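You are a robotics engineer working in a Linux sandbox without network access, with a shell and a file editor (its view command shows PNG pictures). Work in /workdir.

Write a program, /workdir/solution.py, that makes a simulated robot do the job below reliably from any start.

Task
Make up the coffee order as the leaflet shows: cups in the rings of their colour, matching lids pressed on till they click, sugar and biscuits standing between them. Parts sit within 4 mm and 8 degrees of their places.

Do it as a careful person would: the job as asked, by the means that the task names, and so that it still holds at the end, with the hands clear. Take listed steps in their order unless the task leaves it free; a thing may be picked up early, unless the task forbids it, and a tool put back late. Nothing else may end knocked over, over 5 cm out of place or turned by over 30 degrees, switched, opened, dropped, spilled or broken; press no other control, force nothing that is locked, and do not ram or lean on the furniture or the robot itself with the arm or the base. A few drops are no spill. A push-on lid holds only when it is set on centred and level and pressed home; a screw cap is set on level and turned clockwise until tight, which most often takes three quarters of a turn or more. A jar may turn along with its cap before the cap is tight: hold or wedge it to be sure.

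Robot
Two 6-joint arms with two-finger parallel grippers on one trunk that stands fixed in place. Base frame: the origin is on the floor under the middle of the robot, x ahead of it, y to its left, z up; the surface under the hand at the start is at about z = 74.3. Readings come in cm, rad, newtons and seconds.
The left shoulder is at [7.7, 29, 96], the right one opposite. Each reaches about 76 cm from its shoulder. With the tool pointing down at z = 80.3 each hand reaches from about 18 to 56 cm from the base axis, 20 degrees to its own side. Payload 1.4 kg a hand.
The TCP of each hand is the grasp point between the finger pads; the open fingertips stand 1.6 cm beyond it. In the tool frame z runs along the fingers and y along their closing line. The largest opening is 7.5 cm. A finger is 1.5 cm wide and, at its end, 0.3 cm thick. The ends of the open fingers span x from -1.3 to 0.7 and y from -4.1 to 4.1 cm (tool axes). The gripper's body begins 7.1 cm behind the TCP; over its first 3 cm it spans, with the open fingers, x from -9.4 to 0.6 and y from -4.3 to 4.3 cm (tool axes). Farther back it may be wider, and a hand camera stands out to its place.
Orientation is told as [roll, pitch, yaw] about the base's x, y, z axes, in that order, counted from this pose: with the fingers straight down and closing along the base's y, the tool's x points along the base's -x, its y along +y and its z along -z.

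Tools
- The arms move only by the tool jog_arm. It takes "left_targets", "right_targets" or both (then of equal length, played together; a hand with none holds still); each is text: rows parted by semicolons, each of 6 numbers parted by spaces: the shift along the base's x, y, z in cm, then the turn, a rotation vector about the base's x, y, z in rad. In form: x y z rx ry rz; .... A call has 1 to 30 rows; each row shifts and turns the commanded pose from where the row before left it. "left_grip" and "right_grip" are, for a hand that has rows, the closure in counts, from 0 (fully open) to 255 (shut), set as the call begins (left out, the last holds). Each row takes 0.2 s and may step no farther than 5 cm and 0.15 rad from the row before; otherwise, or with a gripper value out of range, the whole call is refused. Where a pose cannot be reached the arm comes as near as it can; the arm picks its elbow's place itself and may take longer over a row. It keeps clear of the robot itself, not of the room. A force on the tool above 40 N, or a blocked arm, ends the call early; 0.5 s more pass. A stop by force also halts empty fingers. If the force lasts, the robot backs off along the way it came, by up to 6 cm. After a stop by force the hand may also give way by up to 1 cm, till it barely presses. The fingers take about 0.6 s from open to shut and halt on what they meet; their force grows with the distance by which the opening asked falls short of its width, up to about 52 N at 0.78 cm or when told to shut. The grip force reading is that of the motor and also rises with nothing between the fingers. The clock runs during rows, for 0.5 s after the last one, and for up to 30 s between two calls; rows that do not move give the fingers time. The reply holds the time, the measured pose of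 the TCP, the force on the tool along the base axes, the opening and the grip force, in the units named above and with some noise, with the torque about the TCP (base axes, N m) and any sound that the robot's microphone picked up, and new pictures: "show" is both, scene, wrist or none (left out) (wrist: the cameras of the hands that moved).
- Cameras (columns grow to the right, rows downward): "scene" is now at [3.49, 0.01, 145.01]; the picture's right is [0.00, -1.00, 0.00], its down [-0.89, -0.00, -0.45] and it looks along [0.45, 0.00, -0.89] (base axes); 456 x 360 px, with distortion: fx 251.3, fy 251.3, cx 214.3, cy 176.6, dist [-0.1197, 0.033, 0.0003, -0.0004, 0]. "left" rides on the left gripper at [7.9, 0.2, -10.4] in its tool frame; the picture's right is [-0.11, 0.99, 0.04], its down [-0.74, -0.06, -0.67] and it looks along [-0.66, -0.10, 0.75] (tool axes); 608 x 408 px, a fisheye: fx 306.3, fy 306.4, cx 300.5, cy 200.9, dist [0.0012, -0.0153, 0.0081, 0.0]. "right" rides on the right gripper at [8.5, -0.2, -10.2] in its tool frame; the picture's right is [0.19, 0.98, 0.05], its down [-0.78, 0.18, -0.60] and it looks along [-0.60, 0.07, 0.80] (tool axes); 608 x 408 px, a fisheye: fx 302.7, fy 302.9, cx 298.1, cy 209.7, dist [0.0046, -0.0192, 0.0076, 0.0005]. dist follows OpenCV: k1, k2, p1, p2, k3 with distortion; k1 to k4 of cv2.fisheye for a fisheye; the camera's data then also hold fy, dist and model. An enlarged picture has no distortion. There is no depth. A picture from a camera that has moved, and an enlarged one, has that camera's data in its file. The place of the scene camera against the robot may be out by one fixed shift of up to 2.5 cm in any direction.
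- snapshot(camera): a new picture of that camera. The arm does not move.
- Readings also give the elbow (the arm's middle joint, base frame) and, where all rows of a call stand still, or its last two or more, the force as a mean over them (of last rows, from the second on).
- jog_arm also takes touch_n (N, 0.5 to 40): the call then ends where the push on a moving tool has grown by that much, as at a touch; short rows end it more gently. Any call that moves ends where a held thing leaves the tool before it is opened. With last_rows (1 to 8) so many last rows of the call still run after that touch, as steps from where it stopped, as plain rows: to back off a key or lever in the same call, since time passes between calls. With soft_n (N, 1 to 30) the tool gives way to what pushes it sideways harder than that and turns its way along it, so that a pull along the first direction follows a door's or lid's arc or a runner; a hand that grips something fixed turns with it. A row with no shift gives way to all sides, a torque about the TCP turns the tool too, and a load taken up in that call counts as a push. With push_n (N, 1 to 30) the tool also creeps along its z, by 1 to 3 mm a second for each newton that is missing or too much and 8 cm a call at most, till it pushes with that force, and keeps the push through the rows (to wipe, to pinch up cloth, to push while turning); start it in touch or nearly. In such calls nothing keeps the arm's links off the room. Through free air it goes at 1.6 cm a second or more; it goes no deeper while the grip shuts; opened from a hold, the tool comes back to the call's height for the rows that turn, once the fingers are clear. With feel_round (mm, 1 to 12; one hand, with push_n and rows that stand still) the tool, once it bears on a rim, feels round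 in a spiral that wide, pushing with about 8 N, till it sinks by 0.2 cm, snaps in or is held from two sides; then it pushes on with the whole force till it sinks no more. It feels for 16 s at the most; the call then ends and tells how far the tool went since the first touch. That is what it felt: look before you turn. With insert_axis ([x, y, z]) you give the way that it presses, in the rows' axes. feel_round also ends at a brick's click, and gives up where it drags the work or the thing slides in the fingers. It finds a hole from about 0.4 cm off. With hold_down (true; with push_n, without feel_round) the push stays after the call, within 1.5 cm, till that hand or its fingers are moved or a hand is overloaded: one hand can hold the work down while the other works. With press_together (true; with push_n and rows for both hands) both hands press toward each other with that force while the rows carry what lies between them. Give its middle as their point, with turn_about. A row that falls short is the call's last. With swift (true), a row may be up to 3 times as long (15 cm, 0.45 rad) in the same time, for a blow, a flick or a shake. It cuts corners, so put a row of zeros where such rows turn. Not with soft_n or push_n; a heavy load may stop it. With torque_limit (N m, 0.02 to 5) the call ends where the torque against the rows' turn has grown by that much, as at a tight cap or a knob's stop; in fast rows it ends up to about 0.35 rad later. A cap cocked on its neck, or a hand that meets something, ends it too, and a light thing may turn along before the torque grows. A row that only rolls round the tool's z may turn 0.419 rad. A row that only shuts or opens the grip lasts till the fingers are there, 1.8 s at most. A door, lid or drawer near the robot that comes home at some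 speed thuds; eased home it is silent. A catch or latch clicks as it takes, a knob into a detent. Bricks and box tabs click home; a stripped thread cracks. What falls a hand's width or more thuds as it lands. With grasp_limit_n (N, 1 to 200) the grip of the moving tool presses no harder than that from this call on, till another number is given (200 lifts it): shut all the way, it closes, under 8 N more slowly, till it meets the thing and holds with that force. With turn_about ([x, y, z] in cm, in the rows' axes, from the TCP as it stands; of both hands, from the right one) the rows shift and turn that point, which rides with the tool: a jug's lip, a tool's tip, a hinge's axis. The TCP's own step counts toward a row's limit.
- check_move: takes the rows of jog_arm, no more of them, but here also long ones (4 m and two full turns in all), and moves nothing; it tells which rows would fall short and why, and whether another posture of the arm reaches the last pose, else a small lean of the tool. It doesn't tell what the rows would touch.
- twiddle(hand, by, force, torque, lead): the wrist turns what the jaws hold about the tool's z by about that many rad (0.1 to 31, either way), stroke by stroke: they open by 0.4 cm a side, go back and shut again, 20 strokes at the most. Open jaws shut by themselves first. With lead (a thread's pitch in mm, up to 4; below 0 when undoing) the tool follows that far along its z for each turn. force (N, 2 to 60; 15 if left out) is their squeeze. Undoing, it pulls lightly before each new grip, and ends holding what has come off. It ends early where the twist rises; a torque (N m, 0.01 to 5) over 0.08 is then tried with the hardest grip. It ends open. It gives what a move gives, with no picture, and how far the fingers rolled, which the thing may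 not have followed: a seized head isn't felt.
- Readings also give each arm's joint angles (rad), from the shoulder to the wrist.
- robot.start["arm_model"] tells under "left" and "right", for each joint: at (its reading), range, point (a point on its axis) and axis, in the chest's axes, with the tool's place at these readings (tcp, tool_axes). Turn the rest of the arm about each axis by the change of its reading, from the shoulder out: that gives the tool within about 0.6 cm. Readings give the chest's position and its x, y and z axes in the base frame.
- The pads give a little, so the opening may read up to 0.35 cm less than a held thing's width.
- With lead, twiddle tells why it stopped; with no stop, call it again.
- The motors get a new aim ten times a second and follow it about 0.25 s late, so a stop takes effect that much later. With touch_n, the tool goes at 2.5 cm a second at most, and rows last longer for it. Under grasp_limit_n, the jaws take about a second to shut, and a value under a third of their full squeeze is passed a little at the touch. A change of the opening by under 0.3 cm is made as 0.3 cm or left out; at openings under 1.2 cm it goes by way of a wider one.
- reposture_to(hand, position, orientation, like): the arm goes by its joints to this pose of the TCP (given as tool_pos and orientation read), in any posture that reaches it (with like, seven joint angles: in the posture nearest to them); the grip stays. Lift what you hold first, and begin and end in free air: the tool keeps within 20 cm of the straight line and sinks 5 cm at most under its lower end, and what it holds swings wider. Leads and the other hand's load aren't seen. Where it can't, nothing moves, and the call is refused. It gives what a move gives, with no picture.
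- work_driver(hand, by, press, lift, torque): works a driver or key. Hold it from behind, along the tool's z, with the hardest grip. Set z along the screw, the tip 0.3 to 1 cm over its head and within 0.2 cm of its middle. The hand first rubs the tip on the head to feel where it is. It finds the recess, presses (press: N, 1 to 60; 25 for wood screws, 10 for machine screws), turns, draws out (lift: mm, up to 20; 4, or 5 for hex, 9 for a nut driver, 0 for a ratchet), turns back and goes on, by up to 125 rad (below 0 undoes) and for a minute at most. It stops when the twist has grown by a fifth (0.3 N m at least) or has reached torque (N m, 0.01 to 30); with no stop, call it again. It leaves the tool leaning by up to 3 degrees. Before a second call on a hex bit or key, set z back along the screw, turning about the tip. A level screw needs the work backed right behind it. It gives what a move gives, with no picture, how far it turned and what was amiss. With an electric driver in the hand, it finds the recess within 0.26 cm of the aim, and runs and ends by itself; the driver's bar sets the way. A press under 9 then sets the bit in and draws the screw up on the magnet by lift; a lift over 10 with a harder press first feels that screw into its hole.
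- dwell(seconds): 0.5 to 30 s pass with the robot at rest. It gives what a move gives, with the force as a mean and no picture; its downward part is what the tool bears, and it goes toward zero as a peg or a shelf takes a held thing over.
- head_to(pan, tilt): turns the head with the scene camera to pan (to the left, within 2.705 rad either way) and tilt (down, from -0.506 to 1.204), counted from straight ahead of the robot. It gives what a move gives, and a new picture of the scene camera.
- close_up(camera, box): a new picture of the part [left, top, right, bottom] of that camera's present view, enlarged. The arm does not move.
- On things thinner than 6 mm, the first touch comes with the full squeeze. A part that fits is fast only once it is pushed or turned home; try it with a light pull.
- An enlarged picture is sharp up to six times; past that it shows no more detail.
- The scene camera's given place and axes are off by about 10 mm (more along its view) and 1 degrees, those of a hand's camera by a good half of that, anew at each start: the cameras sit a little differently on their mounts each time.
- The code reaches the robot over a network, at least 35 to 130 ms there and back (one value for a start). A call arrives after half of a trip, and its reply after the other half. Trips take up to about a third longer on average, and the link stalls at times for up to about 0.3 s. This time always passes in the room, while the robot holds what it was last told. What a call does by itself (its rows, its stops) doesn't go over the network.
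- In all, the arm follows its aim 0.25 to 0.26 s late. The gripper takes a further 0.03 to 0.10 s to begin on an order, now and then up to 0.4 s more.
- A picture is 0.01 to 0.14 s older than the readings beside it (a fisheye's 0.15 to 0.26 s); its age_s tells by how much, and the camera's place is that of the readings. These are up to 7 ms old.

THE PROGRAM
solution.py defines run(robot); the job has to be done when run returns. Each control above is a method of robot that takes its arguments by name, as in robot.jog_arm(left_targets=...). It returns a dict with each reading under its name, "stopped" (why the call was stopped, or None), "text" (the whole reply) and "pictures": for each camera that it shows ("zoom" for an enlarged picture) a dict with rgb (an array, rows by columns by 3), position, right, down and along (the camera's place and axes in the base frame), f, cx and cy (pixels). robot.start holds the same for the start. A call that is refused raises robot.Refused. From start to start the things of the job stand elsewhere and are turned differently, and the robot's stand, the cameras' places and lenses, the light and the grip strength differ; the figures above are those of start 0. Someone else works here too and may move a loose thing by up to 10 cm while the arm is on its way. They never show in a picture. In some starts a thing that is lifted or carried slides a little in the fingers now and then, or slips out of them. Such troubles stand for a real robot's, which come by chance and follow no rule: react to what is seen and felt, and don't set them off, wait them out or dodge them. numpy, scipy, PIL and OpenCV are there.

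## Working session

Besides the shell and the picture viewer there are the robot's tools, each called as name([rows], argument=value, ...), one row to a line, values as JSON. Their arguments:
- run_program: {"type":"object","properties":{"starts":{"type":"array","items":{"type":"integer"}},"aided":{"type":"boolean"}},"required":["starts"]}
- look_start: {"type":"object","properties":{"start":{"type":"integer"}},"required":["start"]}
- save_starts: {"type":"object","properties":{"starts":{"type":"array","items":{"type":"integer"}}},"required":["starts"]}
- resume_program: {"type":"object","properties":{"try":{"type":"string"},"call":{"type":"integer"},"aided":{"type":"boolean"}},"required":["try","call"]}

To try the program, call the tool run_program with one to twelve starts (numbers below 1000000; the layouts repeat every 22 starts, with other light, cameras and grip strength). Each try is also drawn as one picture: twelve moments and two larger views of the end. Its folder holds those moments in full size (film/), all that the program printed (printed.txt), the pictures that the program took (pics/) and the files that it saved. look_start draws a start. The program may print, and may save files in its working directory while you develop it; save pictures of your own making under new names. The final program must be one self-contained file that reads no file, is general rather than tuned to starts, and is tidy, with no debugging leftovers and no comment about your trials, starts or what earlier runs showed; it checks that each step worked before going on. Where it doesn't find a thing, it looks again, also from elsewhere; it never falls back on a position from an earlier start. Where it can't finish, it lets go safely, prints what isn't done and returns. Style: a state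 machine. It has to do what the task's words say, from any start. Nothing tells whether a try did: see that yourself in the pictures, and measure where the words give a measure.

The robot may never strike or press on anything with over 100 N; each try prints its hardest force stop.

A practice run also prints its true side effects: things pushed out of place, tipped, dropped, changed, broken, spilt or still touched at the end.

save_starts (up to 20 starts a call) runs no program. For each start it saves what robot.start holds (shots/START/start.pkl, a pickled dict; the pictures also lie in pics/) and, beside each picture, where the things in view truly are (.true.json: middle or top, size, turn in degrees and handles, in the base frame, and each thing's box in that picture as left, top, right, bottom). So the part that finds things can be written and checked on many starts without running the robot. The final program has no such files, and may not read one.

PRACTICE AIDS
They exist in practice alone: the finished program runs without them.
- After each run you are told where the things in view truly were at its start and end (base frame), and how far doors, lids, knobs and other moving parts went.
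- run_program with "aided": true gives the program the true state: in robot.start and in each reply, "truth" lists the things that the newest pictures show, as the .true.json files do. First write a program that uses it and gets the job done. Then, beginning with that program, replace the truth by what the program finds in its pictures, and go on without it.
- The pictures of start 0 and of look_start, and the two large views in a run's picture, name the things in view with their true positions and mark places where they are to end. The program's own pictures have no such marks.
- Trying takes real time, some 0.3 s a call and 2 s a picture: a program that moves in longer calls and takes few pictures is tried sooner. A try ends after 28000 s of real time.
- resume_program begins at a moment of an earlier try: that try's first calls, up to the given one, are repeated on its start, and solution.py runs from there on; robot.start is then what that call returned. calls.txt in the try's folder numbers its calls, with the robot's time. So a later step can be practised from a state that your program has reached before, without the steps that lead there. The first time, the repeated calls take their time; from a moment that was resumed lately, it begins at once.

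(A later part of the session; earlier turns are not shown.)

```bash
cd /workdir && ls && ls runs | tail -20 && wc -l parts/* && cat parts/1_base.py parts/2_shapes.py
```

```text
dev
mk.sh
mont.py
parts
pics
runs
shots
solution.py
start0
v
006_start2
006_start3
006_start4
006_start5
006_start6
006_start8
007_start2
007_start4
007_start8
008_start4
009_start0
009_start1
009_start2
009_start3
009_start5
009_start7
009_start8
009_start9
  143 parts/1_base.py
  404 parts/2_shapes.py
  279 parts/3_arm.py
  185 parts/4_plan.py
  333 parts/5_job.py
 1344 total
"""Make up the coffee order: cups, lids, sugar sticks and biscuits go into the carrier.

Every thing is found by fitting its outline to the edges in a picture. The arms and the
cameras are first calibrated against the pattern on the carrier; from then on all poses
are 4 x 4 matrices in that calibrated frame. Lengths are in cm and angles in rad.
"""
import itertools
from collections import Counter
from dataclasses import dataclass, replace
from enum import Enum, auto

import cv2
import numpy as np
from numpy.linalg import inv, norm
from scipy.optimize import least_squares
from scipy.spatial import ConvexHull
from scipy.spatial.transform import Rotation

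DEG = np.pi / 180
UP = np.array([0.0, 0.0, 1.0])
FINGERS_DOWN = np.diag([-1.0, 1.0, -1.0])


# ---------------------------------------------------------------- poses

def frame(rotation=np.eye(3), position=(0, 0, 0)):
    pose = np.eye(4)
    pose[:3, :3], pose[:3, 3] = rotation, position
    return pose


def turn(vector):
    return cv2.Rodrigues(np.array(vector, float))[0]


def upright(position, yaw=0.0):
    return frame(turn(yaw * UP), position)


def nudged(pose, step):
    """The pose shifted by step[:3] and turned about its own origin by step[3:]."""
    return frame(turn(step[3:]) @ pose[:3, :3], pose[:3, 3] + step[:3])


def shifted(pose, shift):
    return frame(pose[:3, :3], pose[:3, 3] + shift)


def gap(goal, pose):
    """The step that takes pose to goal."""
    rotation = Rotation.from_matrix(goal[:3, :3] @ pose[:3, :3].T)
    return np.r_[goal[:3, 3] - pose[:3, 3], rotation.as_rotvec()]


def put(pose, points):
    return np.asarray(points, float) @ pose[:3, :3].T + pose[:3, 3]


def unit(vectors):
    return vectors / np.maximum(norm(vectors, axis=-1, keepdims=True), 1e-12)


def bearing(vector):
    return np.arctan2(vector[1], vector[0])


def yaw_of(pose):
    return bearing(pose[:, 0])


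def tilt_of(pose):
    return np.arccos(np.clip(pose[2, 2], -1, 1))


def wrapped(angle, period=2 * np.pi):
    return (angle + period / 2) % period - period / 2


def tool_axes(heading, lean, roll=0.0):
    """The fingers point down, leaning toward the heading, and close across it."""
    return turn([0, 0, heading]) @ turn([0, -lean, 0]) @ turn([roll, 0, 0]) @ FINGERS_DOWN


def lattice(xs, ys, zs):
    return np.array(list(itertools.product(xs, ys, zs)), float)


# ---------------------------------------------------------------- pictures

class View:
    """A picture with its lens and the pose of its camera."""

    def __init__(self, picture):
        self.rgb = cv2.GaussianBlur(np.asarray(picture["rgb"], np.float32), (0, 0), 0.7)
        self.size = np.array(self.rgb.shape[1::-1])
        axes = np.array([picture["right"], picture["down"], picture["along"]]).T
        self.told = self.pose = frame(Rotation.from_matrix(axes).as_matrix(), picture["position"])
        self.focal = np.array([picture["f"], picture.get("fy", picture["f"])])
        self.centre = np.array([picture["cx"], picture["cy"]])
        self.fisheye = picture.get("model") == "fisheye"
        self.dist = picture.get("dist", np.zeros(4))
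        self.gradients = {}

    def project(self, points):
        local = (np.asarray(points, float) - self.pose[:3, 3]) @ self.pose[:3, :3]
        k = self.dist
        if self.fisheye:
            radius = norm(local[..., :2], axis=-1, keepdims=True) + 1e-9
            angle = np.arctan2(radius, local[..., 2:])
            flat = local[..., :2] / radius * angle * np.polyval([*k[3::-1], 1], angle ** 2)
        else:
            flat = local[..., :2] / np.maximum(local[..., 2:], 0.1)
            if k[0]:
                flat = flat * np.polyval([k[1], k[0], 1], (flat ** 2).sum(axis=-1, keepdims=True))
        return flat * self.focal + self.centre

    def shows(self, pixels, border=3):
        return np.all((pixels > border) & (pixels < self.size - 1 - border), axis=-1)

    def pixels_per_cm(self, point):
        return self.focal[0] / norm(point - self.pose[:3, 3], axis=-1)

    def sample(self, pixels, image=None):
        """Values of the picture, or of an image like it, at a 2-D array of pixels."""
        image = self.rgb if image is None else image
        return cv2.remap(image, pixels.astype(np.float32), None, cv2.INTER_LINEAR,
                         borderMode=cv2.BORDER_REPLICATE)

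    def gradient(self, blur):
        """Colour steps across columns and across rows, spread over so many pixels."""
        blur = max(1, round(blur))
        if blur not in self.gradients:
            soft = cv2.GaussianBlur(self.rgb, (0, 0), blur)
            self.gradients[blur] = [np.gradient(soft, axis=axis) * 2.5 * blur for axis in (1, 0)]
        return self.gradients[blur]

    def box_round(self, points):
        pixels = self.project(points)
        low = np.clip(pixels.min(axis=0), 0, self.size - 40)
        high = np.clip(pixels.max(axis=0), low + 40, self.size)
        return [float(value) for value in (*low, *high)]


# ---------------------------------------------------------------- shapes

# A tint weighs red, green and blue so that the inside of an outline scores above its outside.
ANY = (0.0, 0.0, 0.0)
DARK = (-0.5, -0.3, -0.2)
LIGHT = (0.1, 0.3, 0.6)
YELLOW = (0.0, 0.7, -0.7)
RED = (0.7, -0.7, 0.0)
BROWN = (0.7, 0.0, -0.7)

# Sizes of the set at scale 1; the scale itself is measured.
CARRIER_HALF, CARRIER_TOP, CARRIER_FLOOR = (12.2, 9.0), 3.0, 0.4
RING_AT, RING_RADIUS, WELL_RADIUS = (7.8, 4.6), 3.5, 2.7
SLOT_AT, SLOT_HALF = 6.2, (1.625, 0.925)
HOLE_AT, HOLE_RADIUS = 2.1, 0.7
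CADDY_HALF, CADDY_TOP, CADDY_FLOOR, POCKET_AT = (5.8, 2.2), 2.6, 0.6, 3.0
CUP_RADIUS, CUP_HEIGHT = 3.12, 6.14
LID_RADIUS, LID_SHOULDER, DOME_RADIUS, LID_HEIGHT = 3.33, 0.58, 2.66, 1.59
STICK_RADIUS, STICK_LENGTH = 0.615, 7.4
BISCUIT_HALF, BISCUIT_LENGTH, BISCUIT_BANDS = (1.5, 0.76), 7.2, ((0.33, 0.64), (6.56, 6.96))

OPENING = 7.5
FINGERTIP = 1.6


def circle(radius, z, count=48, centre=(0, 0)):
    angles = np.arange(count) * 2 * np.pi / count
    return np.c_[centre[0] + radius * np.cos(angles), centre[1] + radius * np.sin(angles),
                 np.full(count, z)]


def rectangle(half, z, centre=(0, 0)):
    corners = np.array([(1, 1), (-1, 1), (-1, -1), (1, -1)]) * half + centre
    return np.c_[corners, np.full(4, z)]


def revolved(profile, count=48):
    return np.vstack([circle(radius, z, count) for radius, z in profile])


def edge_samples(start, end, spacing, face_a, face_b, inside, tint):
    """Rows of: point, direction, normals of the two faces that meet, inner point, tint."""
    count = max(1, round(norm(end - start) / spacing))
    return [(start + (end - start) * (i + 0.5) / count, unit(end - start), face_a, face_b,
             inside, tint) for i in range(count)]


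class Solid:
    """A convex part of a thing. With no tint it only hides what lies behind it."""

    def __init__(self, corners, tint=None, spacing=0.4):
        self.corners = corners = np.asarray(corners, float)
        hull = ConvexHull(corners)
        self.planes = np.unique(hull.equations.round(5), axis=0)
        faces, rows = hull.equations[:, :3], []
        for a, neighbours in enumerate(hull.neighbors if tint else []):
            for across, b in enumerate(neighbours):
                if a < b and faces[a] @ faces[b] < 0.99999:
                    start, end = corners[np.delete(hull.simplices[a], across)]
                    rows += edge_samples(start, end, spacing, faces[a], faces[b],
                                         corners.mean(axis=0), tint)
        self.edges = np.reshape(rows, (-1, 6, 3))

    def crossed(self, eye, points, margin, reach=1.0):
        """Whether the line from the eye to each point meets the solid grown by the margin."""
        room = margin - self.planes[:, :3] @ eye - self.planes[:, 3]
        rate = (points - eye) @ self.planes[:, :3].T + 1e-12
        enter = np.where(rate < 0, room / rate, 0).max(axis=1)
        leave = np.where(rate > 0, room / rate, reach).min(axis=1)
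        return enter < np.minimum(leave, reach)

    def distance(self, points):
        return (points @ self.planes[:, :3].T + self.planes[:, 3]).max(axis=-1)


class Shape:
    """Solids, and marks: closed lines that run anticlockwise on a face, each with its tint."""

    def __init__(self, solids, marks=()):
        self.solids = solids
        self.corners = np.vstack([solid.corners for solid in solids])
        rows = []
        for line, tint in marks:
            face = unit(np.cross(line[1] - line[0], line[2] - line[1]))
            for start, end in zip(line, np.roll(line, 1, axis=0)):
                rows += edge_samples(start, end, 0.4, face, np.zeros(3), line.mean(axis=0), tint)
        self.marks = np.reshape(rows, (-1, 6, 3))

    def outline(self, eye):
        """The edge samples that show from the eye: the silhouette and the marks."""
        shown = []
        for owner, edges in [(solid, solid.edges) for solid in self.solids] + [(None, self.marks)]:
            facing = np.einsum("nfk,nk->nf", edges[:, 2:4], eye - edges[:, 0]) > 0
            edges = edges[facing[:, 0] != facing[:, 1]]
            for solid in self.solids:
                if solid is not owner:
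                    margin, reach = (-0.03, 1.0) if owner is None else (0.01, 2.0)
                    edges = edges[~solid.crossed(eye, edges[:, 0], margin, reach)]
            shown.append(edges)
        return np.vstack(shown)


def carrier_shape():
    marks = []
    for side in (1, -1):
        for end, tint in ((1, LIGHT), (-1, DARK)):
            centre = (end * RING_AT[0], side * RING_AT[1])
            marks.append((circle(RING_RADIUS, CARRIER_TOP, 48, centre), tint))
        marks.append((rectangle(SLOT_HALF, CARRIER_TOP, (0, side * SLOT_AT)), DARK))
        marks.append((circle(HOLE_RADIUS, CARRIER_TOP, 20, (0, side * HOLE_AT)), DARK))
    block = np.vstack([rectangle(CARRIER_HALF, z) for z in (0, CARRIER_TOP)])
    return Shape([Solid(block, BROWN, 1.2)], marks)


def cup_shape():
    wall = revolved([(2.28, 0), (CUP_RADIUS - 0.1, CUP_HEIGHT - 0.22)])
    rim = revolved([(CUP_RADIUS - 0.08, CUP_HEIGHT - 0.22), (CUP_RADIUS, CUP_HEIGHT - 0.1),
                    (CUP_RADIUS, CUP_HEIGHT)])
    return Shape([Solid(wall, ANY), Solid(rim, ANY)])


def lid_shape(tint):
    skirt = revolved([(LID_RADIUS, 0), (LID_RADIUS - 0.05, LID_SHOULDER)])
    dome = revolved([(DOME_RADIUS + 0.15, LID_SHOULDER), (DOME_RADIUS - 0.12, LID_HEIGHT)])
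    return Shape([Solid(skirt, tint), Solid(dome, tint)])


def stick_shape(round_up_to):
    """A sugar stick. The fingers flatten it, so a held one is round only at its foot."""
    profile = [(0.4, 0), (STICK_RADIUS, 0.32), (STICK_RADIUS, round_up_to - 0.32), (0.4, round_up_to)]
    solids = [Solid(revolved(profile, 20), YELLOW, 0.2)]
    if round_up_to < STICK_LENGTH:
        solids.append(Solid(revolved([(0.65, round_up_to - 0.4), (0.65, STICK_LENGTH)], 20)))
    return Shape(solids)


def biscuit_shape():
    (x, y), bevel, foot = BISCUIT_HALF, 0.16, BISCUIT_BANDS[0][1]
    body = [rectangle(half, z) for half in ((x, y - bevel), (x - bevel, y))
            for z in (foot, BISCUIT_LENGTH - bevel)]
    body.append(rectangle((x - bevel, y - bevel), BISCUIT_LENGTH))
    bands = [np.array([(1.3, y, low), (-1.3, y, low), (-1.3, y, high), (1.3, y, high)]) * (side, side, 1)
             for side in (1, -1) for low, high in BISCUIT_BANDS]
    return Shape([Solid(np.vstack(body), RED, 0.25), Solid(lattice((-x, x), (-y, y), (0, foot)))],
                 [(band, LIGHT) for band in bands])


# Cross-sections of a finger in tool axes: z, x from, x to, thickness.
FINGER = [(FINGERTIP, -0.57, 0.6, 0.285), (-1.0, -2.6, 0.72, 0.66), (-3.6, -5.4, 0.7, 1.7),
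          (-5.6, -9.2, 0.6, 2.6)]


def finger_shape(side):
    def section(z, back, front, thickness):
        return lattice((back, front), (0, side * thickness), (z,))
    return Shape([Solid(np.vstack([section(*a), section(*b)])) for a, b in zip(FINGER, FINGER[1:])])


def fingertips_shape():
    """The ends of the two open fingers."""
    solids = []
    for side in (1, -1):
        for i, solid in enumerate(finger_shape(side).solids):
            corners = solid.corners + (0, side * OPENING / 2, 0)
            solids.append(Solid(corners, None if i else DARK, 0.07))
    return Shape(solids)


SHAPES = {
    "carrier": carrier_shape(),
    "black cup": cup_shape(), "white cup": cup_shape(),
    "black lid": lid_shape(DARK), "white lid": lid_shape(ANY),
    "sugar stick": stick_shape(STICK_LENGTH), "pinched stick": stick_shape(3.4),
    "biscuit": biscuit_shape(),
    "caddy": Shape([Solid(np.vstack([rectangle(CADDY_HALF, z) for z in (0, CADDY_TOP)]), BROWN)]),
    "left finger": finger_shape(1), "right finger": finger_shape(-1),
    "palm": Shape([Solid(lattice((-9.4, 0.6), (-6.5, 6.5), (-8.5, -5.6)))]),
    "fingertips": fingertips_shape(),
}


@dataclass(eq=False)
class Thing:
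    """A shape at a pose; the origin is the middle of its foot. A fit adds how well it matched."""
    name: str
    pose: np.ndarray
    scale: float = 1.0
    match: float = 0.0
    seen: int = 0
    information: np.ndarray = None

    @property
    def kind(self):
        return self.name.split()[-1]

    @property
    def position(self):
        return self.pose[:3, 3]

    def world(self, points):
        return put(self.pose, np.multiply(points, self.scale))

    def local(self, points):
        return (points - self.position) @ self.pose[:3, :3] / self.scale

    def corners(self):
        return self.world(SHAPES[self.name].corners)

    def moved(self, motion):
        return replace(self, pose=motion @ self.pose)

    def distance(self, points):
        local = self.local(points)
        return self.scale * np.min([s.distance(local) for s in SHAPES[self.name].solids], axis=0)

    def hides(self, eye, points):
        eye, points = self.local(eye), self.local(points)
        return np.any([s.crossed(eye, points, 0.12) for s in SHAPES[self.name].solids], axis=0)


# ---------------------------------------------------------------- fitting outlines

def outline(view, thing, screens=()):
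    """Points of the thing's outline that no screen hides, their pixels, normals and tints."""
    eye = view.pose[:3, 3]
    edges = SHAPES[thing.name].outline(thing.local(eye))
    edges = edges[view.shows(view.project(thing.world(edges[:, 0])))]
    for screen in screens:
        edges = edges[~screen.hides(eye, thing.world(edges[:, 0]))]
    points = thing.world(edges[:, 0])
    pixels = view.project(points)
    along = unit(view.project(thing.world(edges[:, 0] + 0.01 * edges[:, 1])) - pixels)
    inward = view.project(thing.world(0.99 * edges[:, 0] + 0.01 * edges[:, 4])) - pixels
    normals = along[:, ::-1] * (1, -1)
    normals *= np.where((normals * inward).sum(axis=1) > 0, -1, 1)[:, None]
    return points, pixels, normals, edges[:, 5]


def edge_strength(steps, tints):
    """How well outward colour steps (points x places x rgb) suit the tint of each point."""
    tinted = -np.einsum("npk,nk->np", steps, tints)
    return np.where(tints.any(axis=1)[:, None], tinted, 0.6 * norm(steps, axis=2))


def sweep(view, thing, shifts, blur, screens=()):
    """For each shift of the thing, the share of its outline that lies within blur of an edge."""
    points, _, normals, tints = outline(view, thing, screens)
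    if len(points) < 10:
        return np.zeros(len(shifts))
    stride = 1 + len(points) // 80
    points, normals, tints = points[::stride], normals[::stride], tints[::stride]
    pixels = view.project(points[:, None] + shifts)
    across, down = view.gradient(blur * view.pixels_per_cm(thing.position))
    steps = (view.sample(pixels, across) * normals[:, None, :1]
             + view.sample(pixels, down) * normals[:, None, 1:])
    return (np.tanh(edge_strength(steps, tints) / 20) * view.shows(pixels)).mean(axis=0)


def nearest_edges(view, pixels, normals, tints, window):
    """Offsets along the normals to the best edges within the window, and which are real."""
    offsets = np.arange(-np.ceil(window) - 1.5, np.ceil(window) + 1.6, 0.5)
    colours = view.sample(pixels[:, None] + normals[:, None] * offsets[:, None])
    strength = edge_strength(colours[:, 4:] - colours[:, :-4], tints)
    before, here, after = strength[:, :-2], strength[:, 1:-1], strength[:, 2:]
    peaks = np.where((here >= before) & (here > after) & (here > 3), here, 0)
    offsets = offsets[3:-3]
    best = (np.sqrt(peaks) * np.exp(-0.5 * (offsets / window) ** 2)).argmax(axis=1)
    at = np.arange(len(pixels)), best
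    bend = np.minimum(before[at] - 2 * here[at] + after[at], -1e-6)
    return offsets[best] + np.clip(0.25 * (before[at] - after[at]) / bend, -0.5, 0.5), peaks[at] > 0


def fit(view, thing, doubt, screens=(), window=0.4):
    """The thing moved onto the picture's edges. doubt is the spread of its six pose values."""
    prior, firmness = thing.pose, np.diag(1 / np.maximum(doubt, 1e-5) ** 2)
    per_cm = view.pixels_per_cm(thing.position)
    close = np.hypot(0.9, 0.035 * per_cm)
    for share in (1, 0.7, 0.5, 0.35, 0.25, 0.2):
        points, pixels, normals, tints = outline(view, thing, screens)
        if len(points) < 12:
            return replace(thing, match=0.0, seen=0)
        reach = max(share * window * per_cm, 2 * close)
        offsets, real = nearest_edges(view, pixels, normals, tints, reach)
        slopes = (view.project(points[:, None] + 0.01 * np.eye(3)) - pixels[:, None]) / 0.01
        pull = np.einsum("nak,nk->na", slopes, normals)
        jacobian = np.c_[pull, np.cross(points - thing.position, pull)]
        step, back = np.zeros(6), gap(prior, thing.pose)
        for spread in (reach, reach / 2, reach / 4, reach / 6):
            weights = real / (1 + ((offsets - jacobian @ step) / spread) ** 2) / close ** 2
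            information = jacobian.T @ (jacobian * weights[:, None])
            step = np.linalg.solve(information + firmness,
                                   jacobian.T @ (weights * offsets) + firmness @ back)
        hits = real & (abs(offsets - jacobian @ step) < close)
        thing = replace(thing, pose=nudged(thing.pose, step), match=hits.mean(), seen=hits.sum(),
                        information=information)
    return thing


def seek(view, thing, radius, doubt, screens=(), axes=np.eye(3), depths=(0,), angles=(0,)):
    """The best fit within the radius along two axes, at depths along and angles about the third."""
    spacing = max(0.12, radius / 16)
    span = np.arange(-radius, radius + spacing / 2, spacing)
    shifts = lattice(span, span, depths) @ axes.T
    starts = []
    for angle in angles:
        turned = replace(thing, pose=nudged(thing.pose, np.r_[0, 0, 0, angle * axes[:, 2]]))
        scores = sweep(view, turned, shifts, 0.7 * spacing, screens)
        for _ in range(2):
            best = scores.argmax()
            starts.append((scores[best], shifted(turned.pose, shifts[best])))
            scores[norm(shifts - shifts[best], axis=1) < 3 * spacing] = -1
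    starts.sort(key=lambda start: -start[0])
    fits = [fit(view, replace(thing, pose=pose), doubt, screens) for _, pose in starts[:3]]
    return max(fits, key=lambda found: found.match * np.sqrt(found.seen))


def scan(view, thing, spots, turns, screens, count):
    """The best fits of the thing at the spots, in one of the turns, with their clearness."""
    spots = spots[view.shows(view.project(spots))]
    if not len(spots):
        return []
    tiles = (spots[:, :2] // 14) @ (1, 100)
    scores = np.zeros((len(turns), len(spots)))
    for (i, rotation), tile in itertools.product(enumerate(turns), np.unique(tiles)):
        near = spots[tiles == tile]
        sample = replace(thing, pose=frame(rotation, near.mean(axis=0)))
        scores[i, tiles == tile] = sweep(view, sample, near - sample.position, 0.35)
    found = []
    for _ in range(count):
        i, best = np.unravel_index(scores.argmax(), scores.shape)
        scores[:, norm(spots - spots[best], axis=1) < 3] = -1
        candidate = replace(thing, pose=frame(turns[i], spots[best]))
        candidate = fit(view, candidate, doubts(1, 0.05, 0, 15 * (len(turns) > 1)), screens, window=0.6)
        if candidate.seen > 12:
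            found.append((clearness(view, candidate, screens), candidate))
    return found


def clearness(view, thing, screens=()):
    """How sharply the outline stands out, from 0 to 1; each third of it has to show."""
    points, pixels, normals, tints = outline(view, thing, screens)
    inside, outside = view.sample(np.array([pixels - 1.5 * normals, pixels + 1.5 * normals]))
    strength = np.tanh(edge_strength((outside - inside)[:, None], tints)[:, 0] / 15)
    thirds = [max(part.mean(), 0) for part in np.array_split(strength[points[:, 2].argsort()], 3)]
    share = len(points) / len(SHAPES[thing.name].outline(thing.local(view.pose[:3, 3])))
    return thing.match * np.sqrt(min(thirds) * np.mean(thirds) * share)


def foot_shade(view, thing, screens=()):
    """The brightness of the thing's lower part against what lies round the thing."""
    points, pixels, normals, _ = outline(view, thing, screens)
    steps = normals * view.pixels_per_cm(thing.position)
    inside, outside = view.sample(np.array([pixels - 0.3 * steps, pixels + 1.2 * steps])).mean(axis=2)
    return np.median(inside[points[:, 2] <= np.quantile(points[:, 2], 0.25)]) / np.median(outside)


def doubts(across, height, tilt=0.0, yaw=0.0):
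    return np.array([across, across, height, tilt * DEG, tilt * DEG, yaw * DEG])


def shade_and_warmth(rgb):
    rgb = rgb.astype(np.float32) + 12
    warmth = (rgb[..., 0] - rgb[..., 2]) / (rgb[..., 0] + rgb[..., 2])
    return np.dstack([np.sqrt(rgb.mean(axis=2) / 255), 1.2 * warmth])


def carrier_pattern(yaw, scale, cell):
    """How the empty carrier looks from above, with rows along x and columns along y."""
    span = np.arange(-16, 16.01, cell) / scale
    u, v = np.meshgrid(span, span, indexing="ij")
    x, y = u * np.cos(yaw) + v * np.sin(yaw), abs(v * np.cos(yaw) - u * np.sin(yaw))
    from_ring = np.hypot(abs(x) - RING_AT[0], y - RING_AT[1])
    rgb = np.full(x.shape + (3,), 150)
    rgb[(abs(x) < CARRIER_HALF[0]) & (y < CARRIER_HALF[1])] = (200, 165, 105)
    rgb[(from_ring < RING_RADIUS) & (x > 0)] = 245
    rgb[(from_ring < RING_RADIUS) & (x < 0)] = 60
    rgb[from_ring < WELL_RADIUS] = (70, 50, 25)
    rgb[np.hypot(x, y - HOLE_AT) < HOLE_RADIUS] = (20, 12, 5)
    rgb[(abs(x) < SLOT_HALF[0]) & (abs(y - SLOT_AT) < SLOT_HALF[1])] = (20, 12, 5)
    return shade_and_warmth(rgb)


def find_carrier(view, guess, radius, yaws, screens=()):
    """The carrier within the radius of the guess, turned from it by about one of the yaws."""
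    cell = 0.4
    top, eye = guess.world(CARRIER_TOP * UP), view.pose[:3, 3]
    span = np.arange(-radius - 16, radius + 16.01, cell)
    pixels = view.project(top + lattice(span, span, (0,)).reshape(len(span), -1, 3))
    plan = shade_and_warmth(view.sample(pixels))
    plan[~view.shows(pixels)] = plan.mean(axis=(0, 1))
    starts = []
    for yaw, zoom in itertools.product(yaw_of(guess.pose) + yaws, (0.88, 0.94, 1, 1.06, 1.13)):
        pattern = carrier_pattern(yaw, zoom * guess.scale, cell)
        _, score, _, (column, row) = cv2.minMaxLoc(cv2.matchTemplate(plan, pattern, cv2.TM_CCOEFF_NORMED))
        middle = eye + (top + (row * cell - radius, column * cell - radius, 0) - eye) / zoom
        starts.append((score, upright(middle - guess.scale * CARRIER_TOP * UP, yaw)))
    starts.sort(key=lambda start: -start[0])
    fits = []
    for _, pose in starts[:4]:
        rough = fit(view, replace(guess, pose=pose), doubts(2, 2, 4, 4), screens, window=0.9)
        fits.append(fit(view, rough, doubts(2, 2, 4, 4), screens))
    return max(fits, key=lambda found: found.seen)
```

```bash
cd /workdir && cat parts/3_arm.py parts/4_plan.py
```

```text
# ---------------------------------------------------------------- the robot

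SHOULDER = np.array([6.0, 30.0, 96.0])
# From each joint to the next, and the axis of each joint, with the forearm level and ahead.
LINKS = np.array([(2, 0, 0), (0, 0, 26.4), (24.5, 0, 6), (7.4, 0, 0), (0, 0, 0), (16.63, 0, -4.4)])
AXES = np.eye(3)[[2, 1, 1, 1, 2, 0]]
TOOL_AHEAD = turn([0, np.pi / 2, 0])
WRIST_LIMITS = np.array([1.536, 1.536, 2.059])
# Spread of an arm's errors: joint offsets, joint gains, sag, its base and its camera's turn.
ARM_DOUBT = np.r_[np.array([1.5, 2.5, 2.5, 3, 2, 3]) * DEG, [0.015] * 6,
                  np.array([0.02, 0.02, 0.05]) * DEG, doubts(1.5, 0.8, 1, 0.5), [0.5 * DEG] * 3]
JOINT_STIFFNESS = 100 * np.array([80, 80, 80, 10, 10, 10])
HAND_CAMERA = np.array([9.2, 0.0, -11.0])
HEAD_DOUBT = doubts(1.6, 2.0, 1, 1)


def counts(width):
    return int(round(255 * (1 - np.clip(width / OPENING, 0, 1))))


class Link:
    """The robot's controls, with its newest readings and a count of the snaps that it heard."""

    def __init__(self, robot):
        self.robot = robot
        self.readings = robot.start
        self.snaps = 0

    def call(self, control, **arguments):
        reply = getattr(self.robot, control)(**arguments)
        if "left_tool_pos" in reply:
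            self.readings = reply
        self.snaps += any(sound in str(reply.get("heard")) for sound in ("snap", "click"))
        return reply

    def picture(self, camera, box=None):
        if box is None:
            return View(self.call("snapshot", camera=camera)["pictures"][camera])
        return View(self.call("close_up", camera=camera, box=box)["pictures"]["zoom"])


class Head:
    """The scene camera."""

    def __init__(self, link):
        self.link = link
        self.doubt, self.errors = HEAD_DOUBT, np.zeros(6)
        self.lens = View(link.readings["pictures"]["scene"])

    def turn_to(self, pan, tilt):
        self.lens = self.corrected(View(self.link.call("head_to", pan=pan, tilt=tilt)["pictures"]["scene"]))

    def camera_pose(self, told):
        return nudged(told, self.errors)

    def corrected(self, view):
        view.pose = self.camera_pose(view.told)
        return view

    def look(self, points=None):
        box = None if points is None else self.corrected(self.lens).box_round(points)
        return self.corrected(self.link.picture("scene", box))


class Arm:
    """One arm with its hand camera. Poses are true ones, unless they are called told."""

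    def __init__(self, link, name):
        self.link, self.name = link, name
        self.side = 1 if name == "left" else -1
        self.shoulder = SHOULDER * (1, self.side, 1)
        self.doubt, self.errors = ARM_DOUBT, np.zeros(len(ARM_DOUBT))
        self.lens = View(link.readings["pictures"][name])
        self.told_mount = inv(self.told_pose()) @ self.lens.told
        self.mount = self.told_mount
        self.fingertips_match = 0.0
        self.command = self.told_pose()

    # kinematics

    def joints(self, told):
        """The joint angles of a told pose, and the cm of reach that are left."""
        axes = told[:3, :3] @ TOOL_AHEAD.T
        wrist = told[:3, 3] - axes @ LINKS[5] - self.shoulder
        swing = bearing(wrist)
        pitch, bend, roll = Rotation.from_matrix(turn(-swing * UP) @ axes).as_euler("YZX")
        out, _, up = turn(-swing * UP) @ wrist - LINKS[0] - turn([0, pitch, 0]) @ LINKS[3]
        upper, fore, span = norm(LINKS[1]), norm(LINKS[2]), np.hypot(out, up)
        fold = np.arccos(np.clip((span ** 2 - upper ** 2 - fore ** 2) / (2 * upper * fore), -1, 1))
        lift = np.arctan2(out, up) - np.arctan2(fore * np.sin(fold), upper + fore * np.cos(fold))
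        elbow = fold - np.arctan2(LINKS[2, 0], LINKS[2, 2])
        return np.array([swing, lift, elbow, pitch - lift - elbow, bend, roll]), upper + fore - span

    def chain(self, angles):
        """The tool's pose and the joints' places, from the shoulder."""
        axes, places = np.eye(3), [np.zeros(3)]
        for angle, axis, link in zip(angles, AXES, LINKS):
            axes = axes @ turn(angle * axis)
            places.append(places[-1] + axes @ link)
        return frame(axes @ TOOL_AHEAD, places[-1]), np.array(places)

    def true_pose(self, told):
        offset, gain, sag, base = np.split(self.errors[:-3], [6, 12, 15])
        angles, _ = self.joints(told)
        plain, places = self.chain(angles)
        levers = ((places[5] + places[6]) / 2 - places[1:4]) @ turn(angles[0] * UP)[:, 0]
        bent, _ = self.chain(angles * (1 + gain) + offset + np.r_[0, sag * levers, 0, 0])
        stand = frame(position=self.shoulder)
        return nudged(stand, base) @ bent @ inv(stand @ plain) @ told

    def told_for(self, pose):
        told = pose
        for _ in range(3):
            told = nudged(told, gap(pose, self.true_pose(told)))
        return told

    def slack(self, pose):
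        """About how many cm the pose lies inside what the arm can take."""
        told = nudged(pose, gap(pose, self.true_pose(pose)))
        angles, reach = self.joints(told)
        camera = put(told, HAND_CAMERA)
        off_body = min(norm((camera - self.shoulder)[:2]) - 8.3, max(camera[0] - 18.8, camera[2] - 86.8))
        return min(reach, off_body, 12 * (WRIST_LIMITS - abs(angles[3:])).min(), 12 * (1.48 - angles[2]))

    def spring(self, force):
        """How far the command has to lie beyond the tool for it to push with the force."""
        angles, _ = self.joints(self.told_pose())
        pose, _ = self.chain(angles)
        slopes = np.array([gap(self.chain(angles + 1e-4 * row)[0], pose) / 1e-4 for row in np.eye(6)])
        return (slopes[:, :3] @ force / JOINT_STIFFNESS) @ slopes

    # senses

    def reading(self, what):
        return self.link.readings[f"{self.name}_{what}"]

    def told_pose(self):
        roll, pitch, yaw = self.reading("orientation")
        return frame(tool_axes(yaw, -pitch, roll), self.reading("tool_pos"))

    def pose(self):
        return self.true_pose(self.told_pose())

    def width(self):
        return self.reading("gripper_width")

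    def camera_in_tool(self):
        return frame(turn(self.errors[-3:])) @ self.mount

    def camera_pose(self, told):
        return self.true_pose(told @ inv(self.told_mount)) @ self.camera_in_tool()

    def look(self, points=None):
        """The hand camera's whole picture, or an enlarged one round the points."""
        self.lens.pose = self.pose() @ self.camera_in_tool()
        view = self.link.picture(self.name, None if points is None else self.lens.box_round(points))
        view.pose = self.camera_pose(view.told)
        return view

    def parts(self):
        """The fingers and the palm, as things that hide others."""
        pose, half = self.pose(), self.width() / 2
        return [Thing("left finger", shifted(pose, half * pose[:3, 1])),
                Thing("right finger", shifted(pose, -half * pose[:3, 1])), Thing("palm", pose)]

    def find_fingertips(self):
        """Learn from the open fingertips in the picture how the camera sits on the hand."""
        view = self.look(put(self.pose(), lattice((-1, 1.5), (-6.2, 6.2), (-1, 2.6))))
        view.pose = self.told_mount
        doubt = doubts(0.7, 0.7, 0.4, 0.4)
        tips = seek(view, Thing("fingertips", np.eye(4)), 2.0, doubt, axes=view.pose[:3, :3],
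                    depths=np.arange(-3, 3.1, 0.3))
        if tips.match > self.fingertips_match:
            self.fingertips_match, self.mount = tips.match, inv(tips.pose) @ self.told_mount

    # moves

    def play(self, rows, width=None, **options):
        """Play the rows; tells whether all of them ran."""
        options[f"{self.name}_targets"] = ";".join(" ".join(f"{v:.5f}" for v in row) for row in rows)
        if width is not None:
            options[f"{self.name}_grip"] = counts(width)
        reply = self.link.call("jog_arm", **options)
        if reply["stopped"] or any("out of reach" in key for key in reply):
            self.command = self.told_pose()
            return False
        for row in rows:
            self.command = nudged(self.command, row)
        return True

    def step(self, step, pace=4.0, rest=1, **options):
        """Move by the step, easing in and out, at up to pace cm a row, and rest so many rows."""
        count = int(np.ceil(1.5 * max(norm(step[:3]) / pace, norm(step[3:]) / 0.13, 0.01)))
        along = np.linspace(0, 1, count + 1)
        rows = list(np.outer(np.diff(along ** 2 * (3 - 2 * along)), step)) + [np.zeros(6)] * rest
        return all(self.play(rows[first:first + 30], **options) for first in range(0, len(rows), 30))

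    def move(self, goal, **options):
        return self.step(gap(self.told_for(goal), self.command), **options)

    def grip(self, width, **options):
        self.play(np.zeros((5, 6)), width=width, **options)

    def relax(self):
        """Take the command back to where the tool is, so that it no longer presses."""
        self.step(gap(self.told_pose(), self.command), pace=1.0)

    def error(self, goal):
        return gap(self.told_for(goal), self.told_pose())

    def settle(self, goal, point, tolerance):
        """Work against the joints' friction till a point of the tool is plumb with its goal."""
        for _ in range(8):
            miss = put(goal, point) - put(self.pose(), point)
            if norm(miss[:2]) < tolerance and abs(miss[2]) < 0.25:
                break
            if not self.step(0.7 * self.error(goal), pace=1.5, rest=0):
                return False
        return True

    def lower(self, goal, stride, give):
        """Go straight down in strides till at the goal or held back by the give; tells the height left."""
        height, lag = self.pose()[2, 3] - goal[2, 3], 0.0
        while height > 0.08 and lag < give:
            down = np.clip(height, 0.2, stride)
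            level, below = shifted(goal, height * UP), shifted(goal, (height - down) * UP)
            ran = self.step(self.error(below) - 0.3 * self.error(level), pace=1.5, rest=0)
            height = self.pose()[2, 3] - goal[2, 3]
            lag = max(0.0, lag + self.pose()[2, 3] - below[2, 3] - 0.06) if ran else np.inf
        return height

    def press(self, most):
        """Press straight down ever harder, up to so many N; tells whether something snapped."""
        snaps = self.link.snaps
        for force in np.arange(6, most + 1, 3.5):
            felt = np.array(self.reading("ft_force"))
            more = np.r_[np.clip(0.4 * felt[:2], -1, 1), -np.clip(force - felt[2], 2.5, 4.5)]
            if not self.step(self.spring(more), pace=1.0, rest=2) or self.link.snaps > snaps:
                break
        self.relax()
        return self.link.snaps > snaps


class Calibration:
    """Finds the errors of the arms and the head, and the carrier's place and scale."""

    def __init__(self, carrier):
        self.carrier = carrier
        self.sightings = []

    def add(self, owner, view, found):
        spread = 4 * inv(found.information) + np.diag(doubts(0.08, 0.08, 0.12, 0.12) ** 2)
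        self.sightings.append((owner, view.told, view.pose, found, np.linalg.cholesky(inv(spread)).T))

    def misfits(self):
        rows = []
        for owner, told, assumed, found, weight in self.sightings:
            relative = inv(owner.camera_pose(told)) @ self.carrier.pose
            relative[:3, 3] *= found.scale / self.carrier.scale
            rows.append(weight @ gap(assumed @ relative, found.pose))
        return np.array(rows)

    def solve(self):
        """Fit all errors to the sightings; gives the worst misfit in standard deviations."""
        owners = list(dict.fromkeys(sighting[0] for sighting in self.sightings))
        ends = np.cumsum([5] + [len(owner.doubt) for owner in owners])

        def residuals(values):
            self.carrier = Thing("carrier", upright(values[:3], values[3] * DEG), values[4] / 50)
            for owner, part in zip(owners, np.split(values, ends)[1:]):
                owner.errors = part * owner.doubt
            return np.r_[self.misfits().ravel(), values[5:], (self.carrier.scale - 1) / 0.1]

        start = np.r_[self.carrier.position, yaw_of(self.carrier.pose) / DEG, 50 * self.carrier.scale,
                      np.concatenate([owner.errors / owner.doubt for owner in owners])]
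        residuals(least_squares(residuals, start, max_nfev=5).x)
        return abs(self.misfits()).max()


# ---------------------------------------------------------------- planning

@dataclass(frozen=True)
class Handling:
    """How a kind of part is taken and put in; lengths are at scale 1."""
    height: float   # of the fingertips over the part's foot
    width: float    # of the part between them
    play: float     # how much wider they open
    shut_to: float  # the opening asked for in the grip
    squeeze: float  # N
    depth: float    # how far the part sinks into its seat


WELL_DEPTH = CARRIER_TOP - CARRIER_FLOOR
# In the order of the leaflet's steps.
HANDLING = {
    "cup": Handling(4.1, 6.03, 2.0, 0.0, 12, WELL_DEPTH),
    "lid": Handling(LID_SHOULDER + 0.1, 2 * DOME_RADIUS, 0.95, 0.0, 12, 0.45),
    "stick": Handling(4.4, 2 * STICK_RADIUS, 1.5, 0.6, 8, WELL_DEPTH),
    "biscuit": Handling(4.1, 2 * BISCUIT_HALF[0], 1.5, 0.0, 8, WELL_DEPTH),
}
TRAVEL_HEIGHT = 9.4
LEANS = np.array([20, 15, 25, 10, 30, 34, 38, 42]) * DEG
HAND_POINTS = np.vstack([HAND_CAMERA + 1.2 * lattice((-1, 0, 1), (-1, 0, 1), (-1, 0, 1)),
                         lattice((1, 3, 5, 7), (-1, 1), (-11,)),
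                         lattice((-9.4, -4.4, 0.6), (-6.5, -3, 0, 3, 6.5), (-6.5,))])


@dataclass(eq=False)
class Seat:
    """Where a part belongs, and the part once it is there; both in the carrier's axes."""
    name: str
    at: np.ndarray
    under: "Seat" = None
    part: Thing = None

    @property
    def kind(self):
        return self.name.split()[-1]

    def is_ready(self):
        return not self.part and (not self.under or self.under.part)

    def pose(self, carrier):
        """Where the part's foot has to go. A lid goes where its cup really stands."""
        place = self.at * carrier.scale
        if self.under and self.under.part:
            place = np.r_[self.under.part.world(CUP_HEIGHT * UP)[:2], place[2]]
        return carrier.pose @ frame(position=place)


def seats_of_the_order():
    seats = []
    for side in (1, -1):
        for end, colour in ((1, "white"), (-1, "black")):
            cup = Seat(f"{colour} cup", np.array([end * RING_AT[0], side * RING_AT[1], CARRIER_FLOOR]))
            seats += [cup, Seat(f"{colour} lid", cup.at + (CUP_HEIGHT - HANDLING["lid"].depth) * UP, cup)]
        seats.append(Seat("sugar stick", np.array([0, side * HOLE_AT, CARRIER_FLOOR])))
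        seats.append(Seat("biscuit", np.array([0, side * SLOT_AT, CARRIER_FLOOR])))
    return seats


@dataclass
class Plan:
    """An arm takes the part with the tool at grasp and leaves it at goal with the tool at release.

    A plan works if its merit is above 0. With no seat, the goal is a spot on the table.
    """
    merit: float = -np.inf
    arm: Arm = None
    part: Thing = None
    goal: np.ndarray = None
    grasp: np.ndarray = None
    release: np.ndarray = None
    seat: Seat = None


def best_of(plans):
    return max(plans, key=lambda plan: plan.merit, default=Plan())


def opening_for(part):
    handling = HANDLING[part.kind]
    return min(OPENING, handling.width * part.scale + handling.play)


def tool_on(part, foot, heading, lean):
    """The tool's pose on the part when that stands at foot."""
    axes = tool_axes(heading, lean)
    on_axis = axes @ ((0.25, 0, FINGERTIP) if part.kind == "lid" else (-0.1, 0, 0.4))
    lowest = axes @ (0.6, 0, FINGERTIP)
    return frame(axes, foot + HANDLING[part.kind].height * part.scale * UP - np.r_[on_axis[:2], lowest[2]])


def clearance(tool, opening, obstacles):
    """The least distance from the fingers, the palm and the hand camera to the obstacles."""
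    fingers = [lattice(np.linspace(back, front, 4), np.array([1, -1]) * (opening / 2 + thickness), (z,))
               for z, back, front, thickness in FINGER]
    points = put(tool, np.vstack(fingers + [HAND_POINTS]))
    near = [thing for thing in obstacles
            if thing.distance(tool[:3, 3]) < 18 and thing.corners()[:, 2].max() > points[:, 2].min() - 0.8]
    return min([thing.distance(points).min() for thing in near], default=np.inf)


class Planner:
    """Chooses the arm and the stances of its hand among the things as they stand."""

    def __init__(self, arms, carrier, things):
        self.arms, self.carrier, self.things = arms, carrier, things

    def raised(self, tool, foot):
        """The tool's pose once it has lifted a part from foot to the height of travel."""
        return shifted(tool, (self.carrier.world(TRAVEL_HEIGHT * UP)[2] - foot[2]) * UP)

    def after(self, part, goal):
        things = [replace(part, pose=goal) if thing is part else thing for thing in self.things]
        return Planner(self.arms, self.carrier, things)

    def stance(self, arm, part, pose, lean):
        """The merit and the tool's pose of the best heading for the part at this pose."""
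        foot = pose[:3, 3]
        outward = bearing(foot - arm.shoulder)
        obstacles = [thing for thing in self.things
                     if thing is not part and norm((thing.position - foot)[:2]) > 1]
        if part.kind == "biscuit":
            swerves = wrapped(yaw_of(pose) + np.array([90, -90]) * DEG - outward)
        else:
            swerves = np.arange(-96, 97, 12) * DEG
        best = (-np.inf, None)
        for swerve in sorted(swerves, key=abs):
            merit = 2.0 - 0.5 * abs(swerve)
            tool = tool_on(part, foot, outward + swerve, lean)
            if merit > best[0]:
                merit = min(merit, arm.slack(self.raised(tool, foot)) - 0.4, arm.slack(tool) - 0.4)
            if merit > best[0]:
                merit = min(merit, 1.5 * (clearance(tool, opening_for(part), obstacles) - 0.3))
            if merit > best[0]:
                best = (merit, tool)
        return best

    def move(self, part, goal):
        """The best way to take the part to the goal."""
        best = Plan()
        for lean, arm in itertools.product(LEANS, self.arms):
            merit = 2.0 - abs(lean - LEANS[0]) / (15 * DEG)
            tools = []
            for pose in (part.pose, goal):
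                if merit > best.merit:
                    ease, tool = self.stance(arm, part, pose, lean)
                    merit, tools = min(merit, ease), tools + [tool]
            if merit > best.merit:
                best = Plan(merit, arm, part, goal, *tools)
        return best

    def relay(self, part, goal):
        """The best move to a free spot of the table from which the part can go on to the goal."""
        feet = np.array([thing.position for thing in self.things])
        spots = lattice(np.arange(max(28, feet[:, 0].min()), 49, 5), np.arange(-30, 31, 5),
                        (self.carrier.position[2],))
        for thing in self.things:
            spots = spots[thing.distance(spots + UP) > 5.5]
        plans = []
        for spot in spots:
            first = self.move(part, upright(spot))
            if first.merit > best_of(plans).merit:
                onward = self.after(part, first.goal).move(replace(part, pose=first.goal), goal)
                plans.append(replace(first, merit=min(first.merit, onward.merit)))
        return best_of(plans)

    def first_move(self, parts, seats):
        """The move of one of these like parts that also leaves a good move for the other."""
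        plans = []
        for part, seat in itertools.product(parts, seats):
            plan = replace(self.move(part, seat.pose(self.carrier)), seat=seat)
            later = [self.after(part, plan.goal).move(other, place.pose(self.carrier)).merit
                     for other, place in itertools.product(parts, seats)
                     if plan.merit > 0 and other is not part and place is not seat]
            worth = [min(plan.merit, 1.0)] + [np.clip(merit, -1.0, 1.0) for merit in later]
            plans.append((plan.merit > 0, min(worth) + 0.1 * (plan.merit + sum(worth[1:])), plan))
        plan = max(plans, key=lambda entry: entry[:2])[2]
        if plan.merit < 0.3 and plan.seat.kind in ("cup", "lid"):
            plan = best_of([plan, self.relay(plan.part, plan.goal)])
        return plan
```

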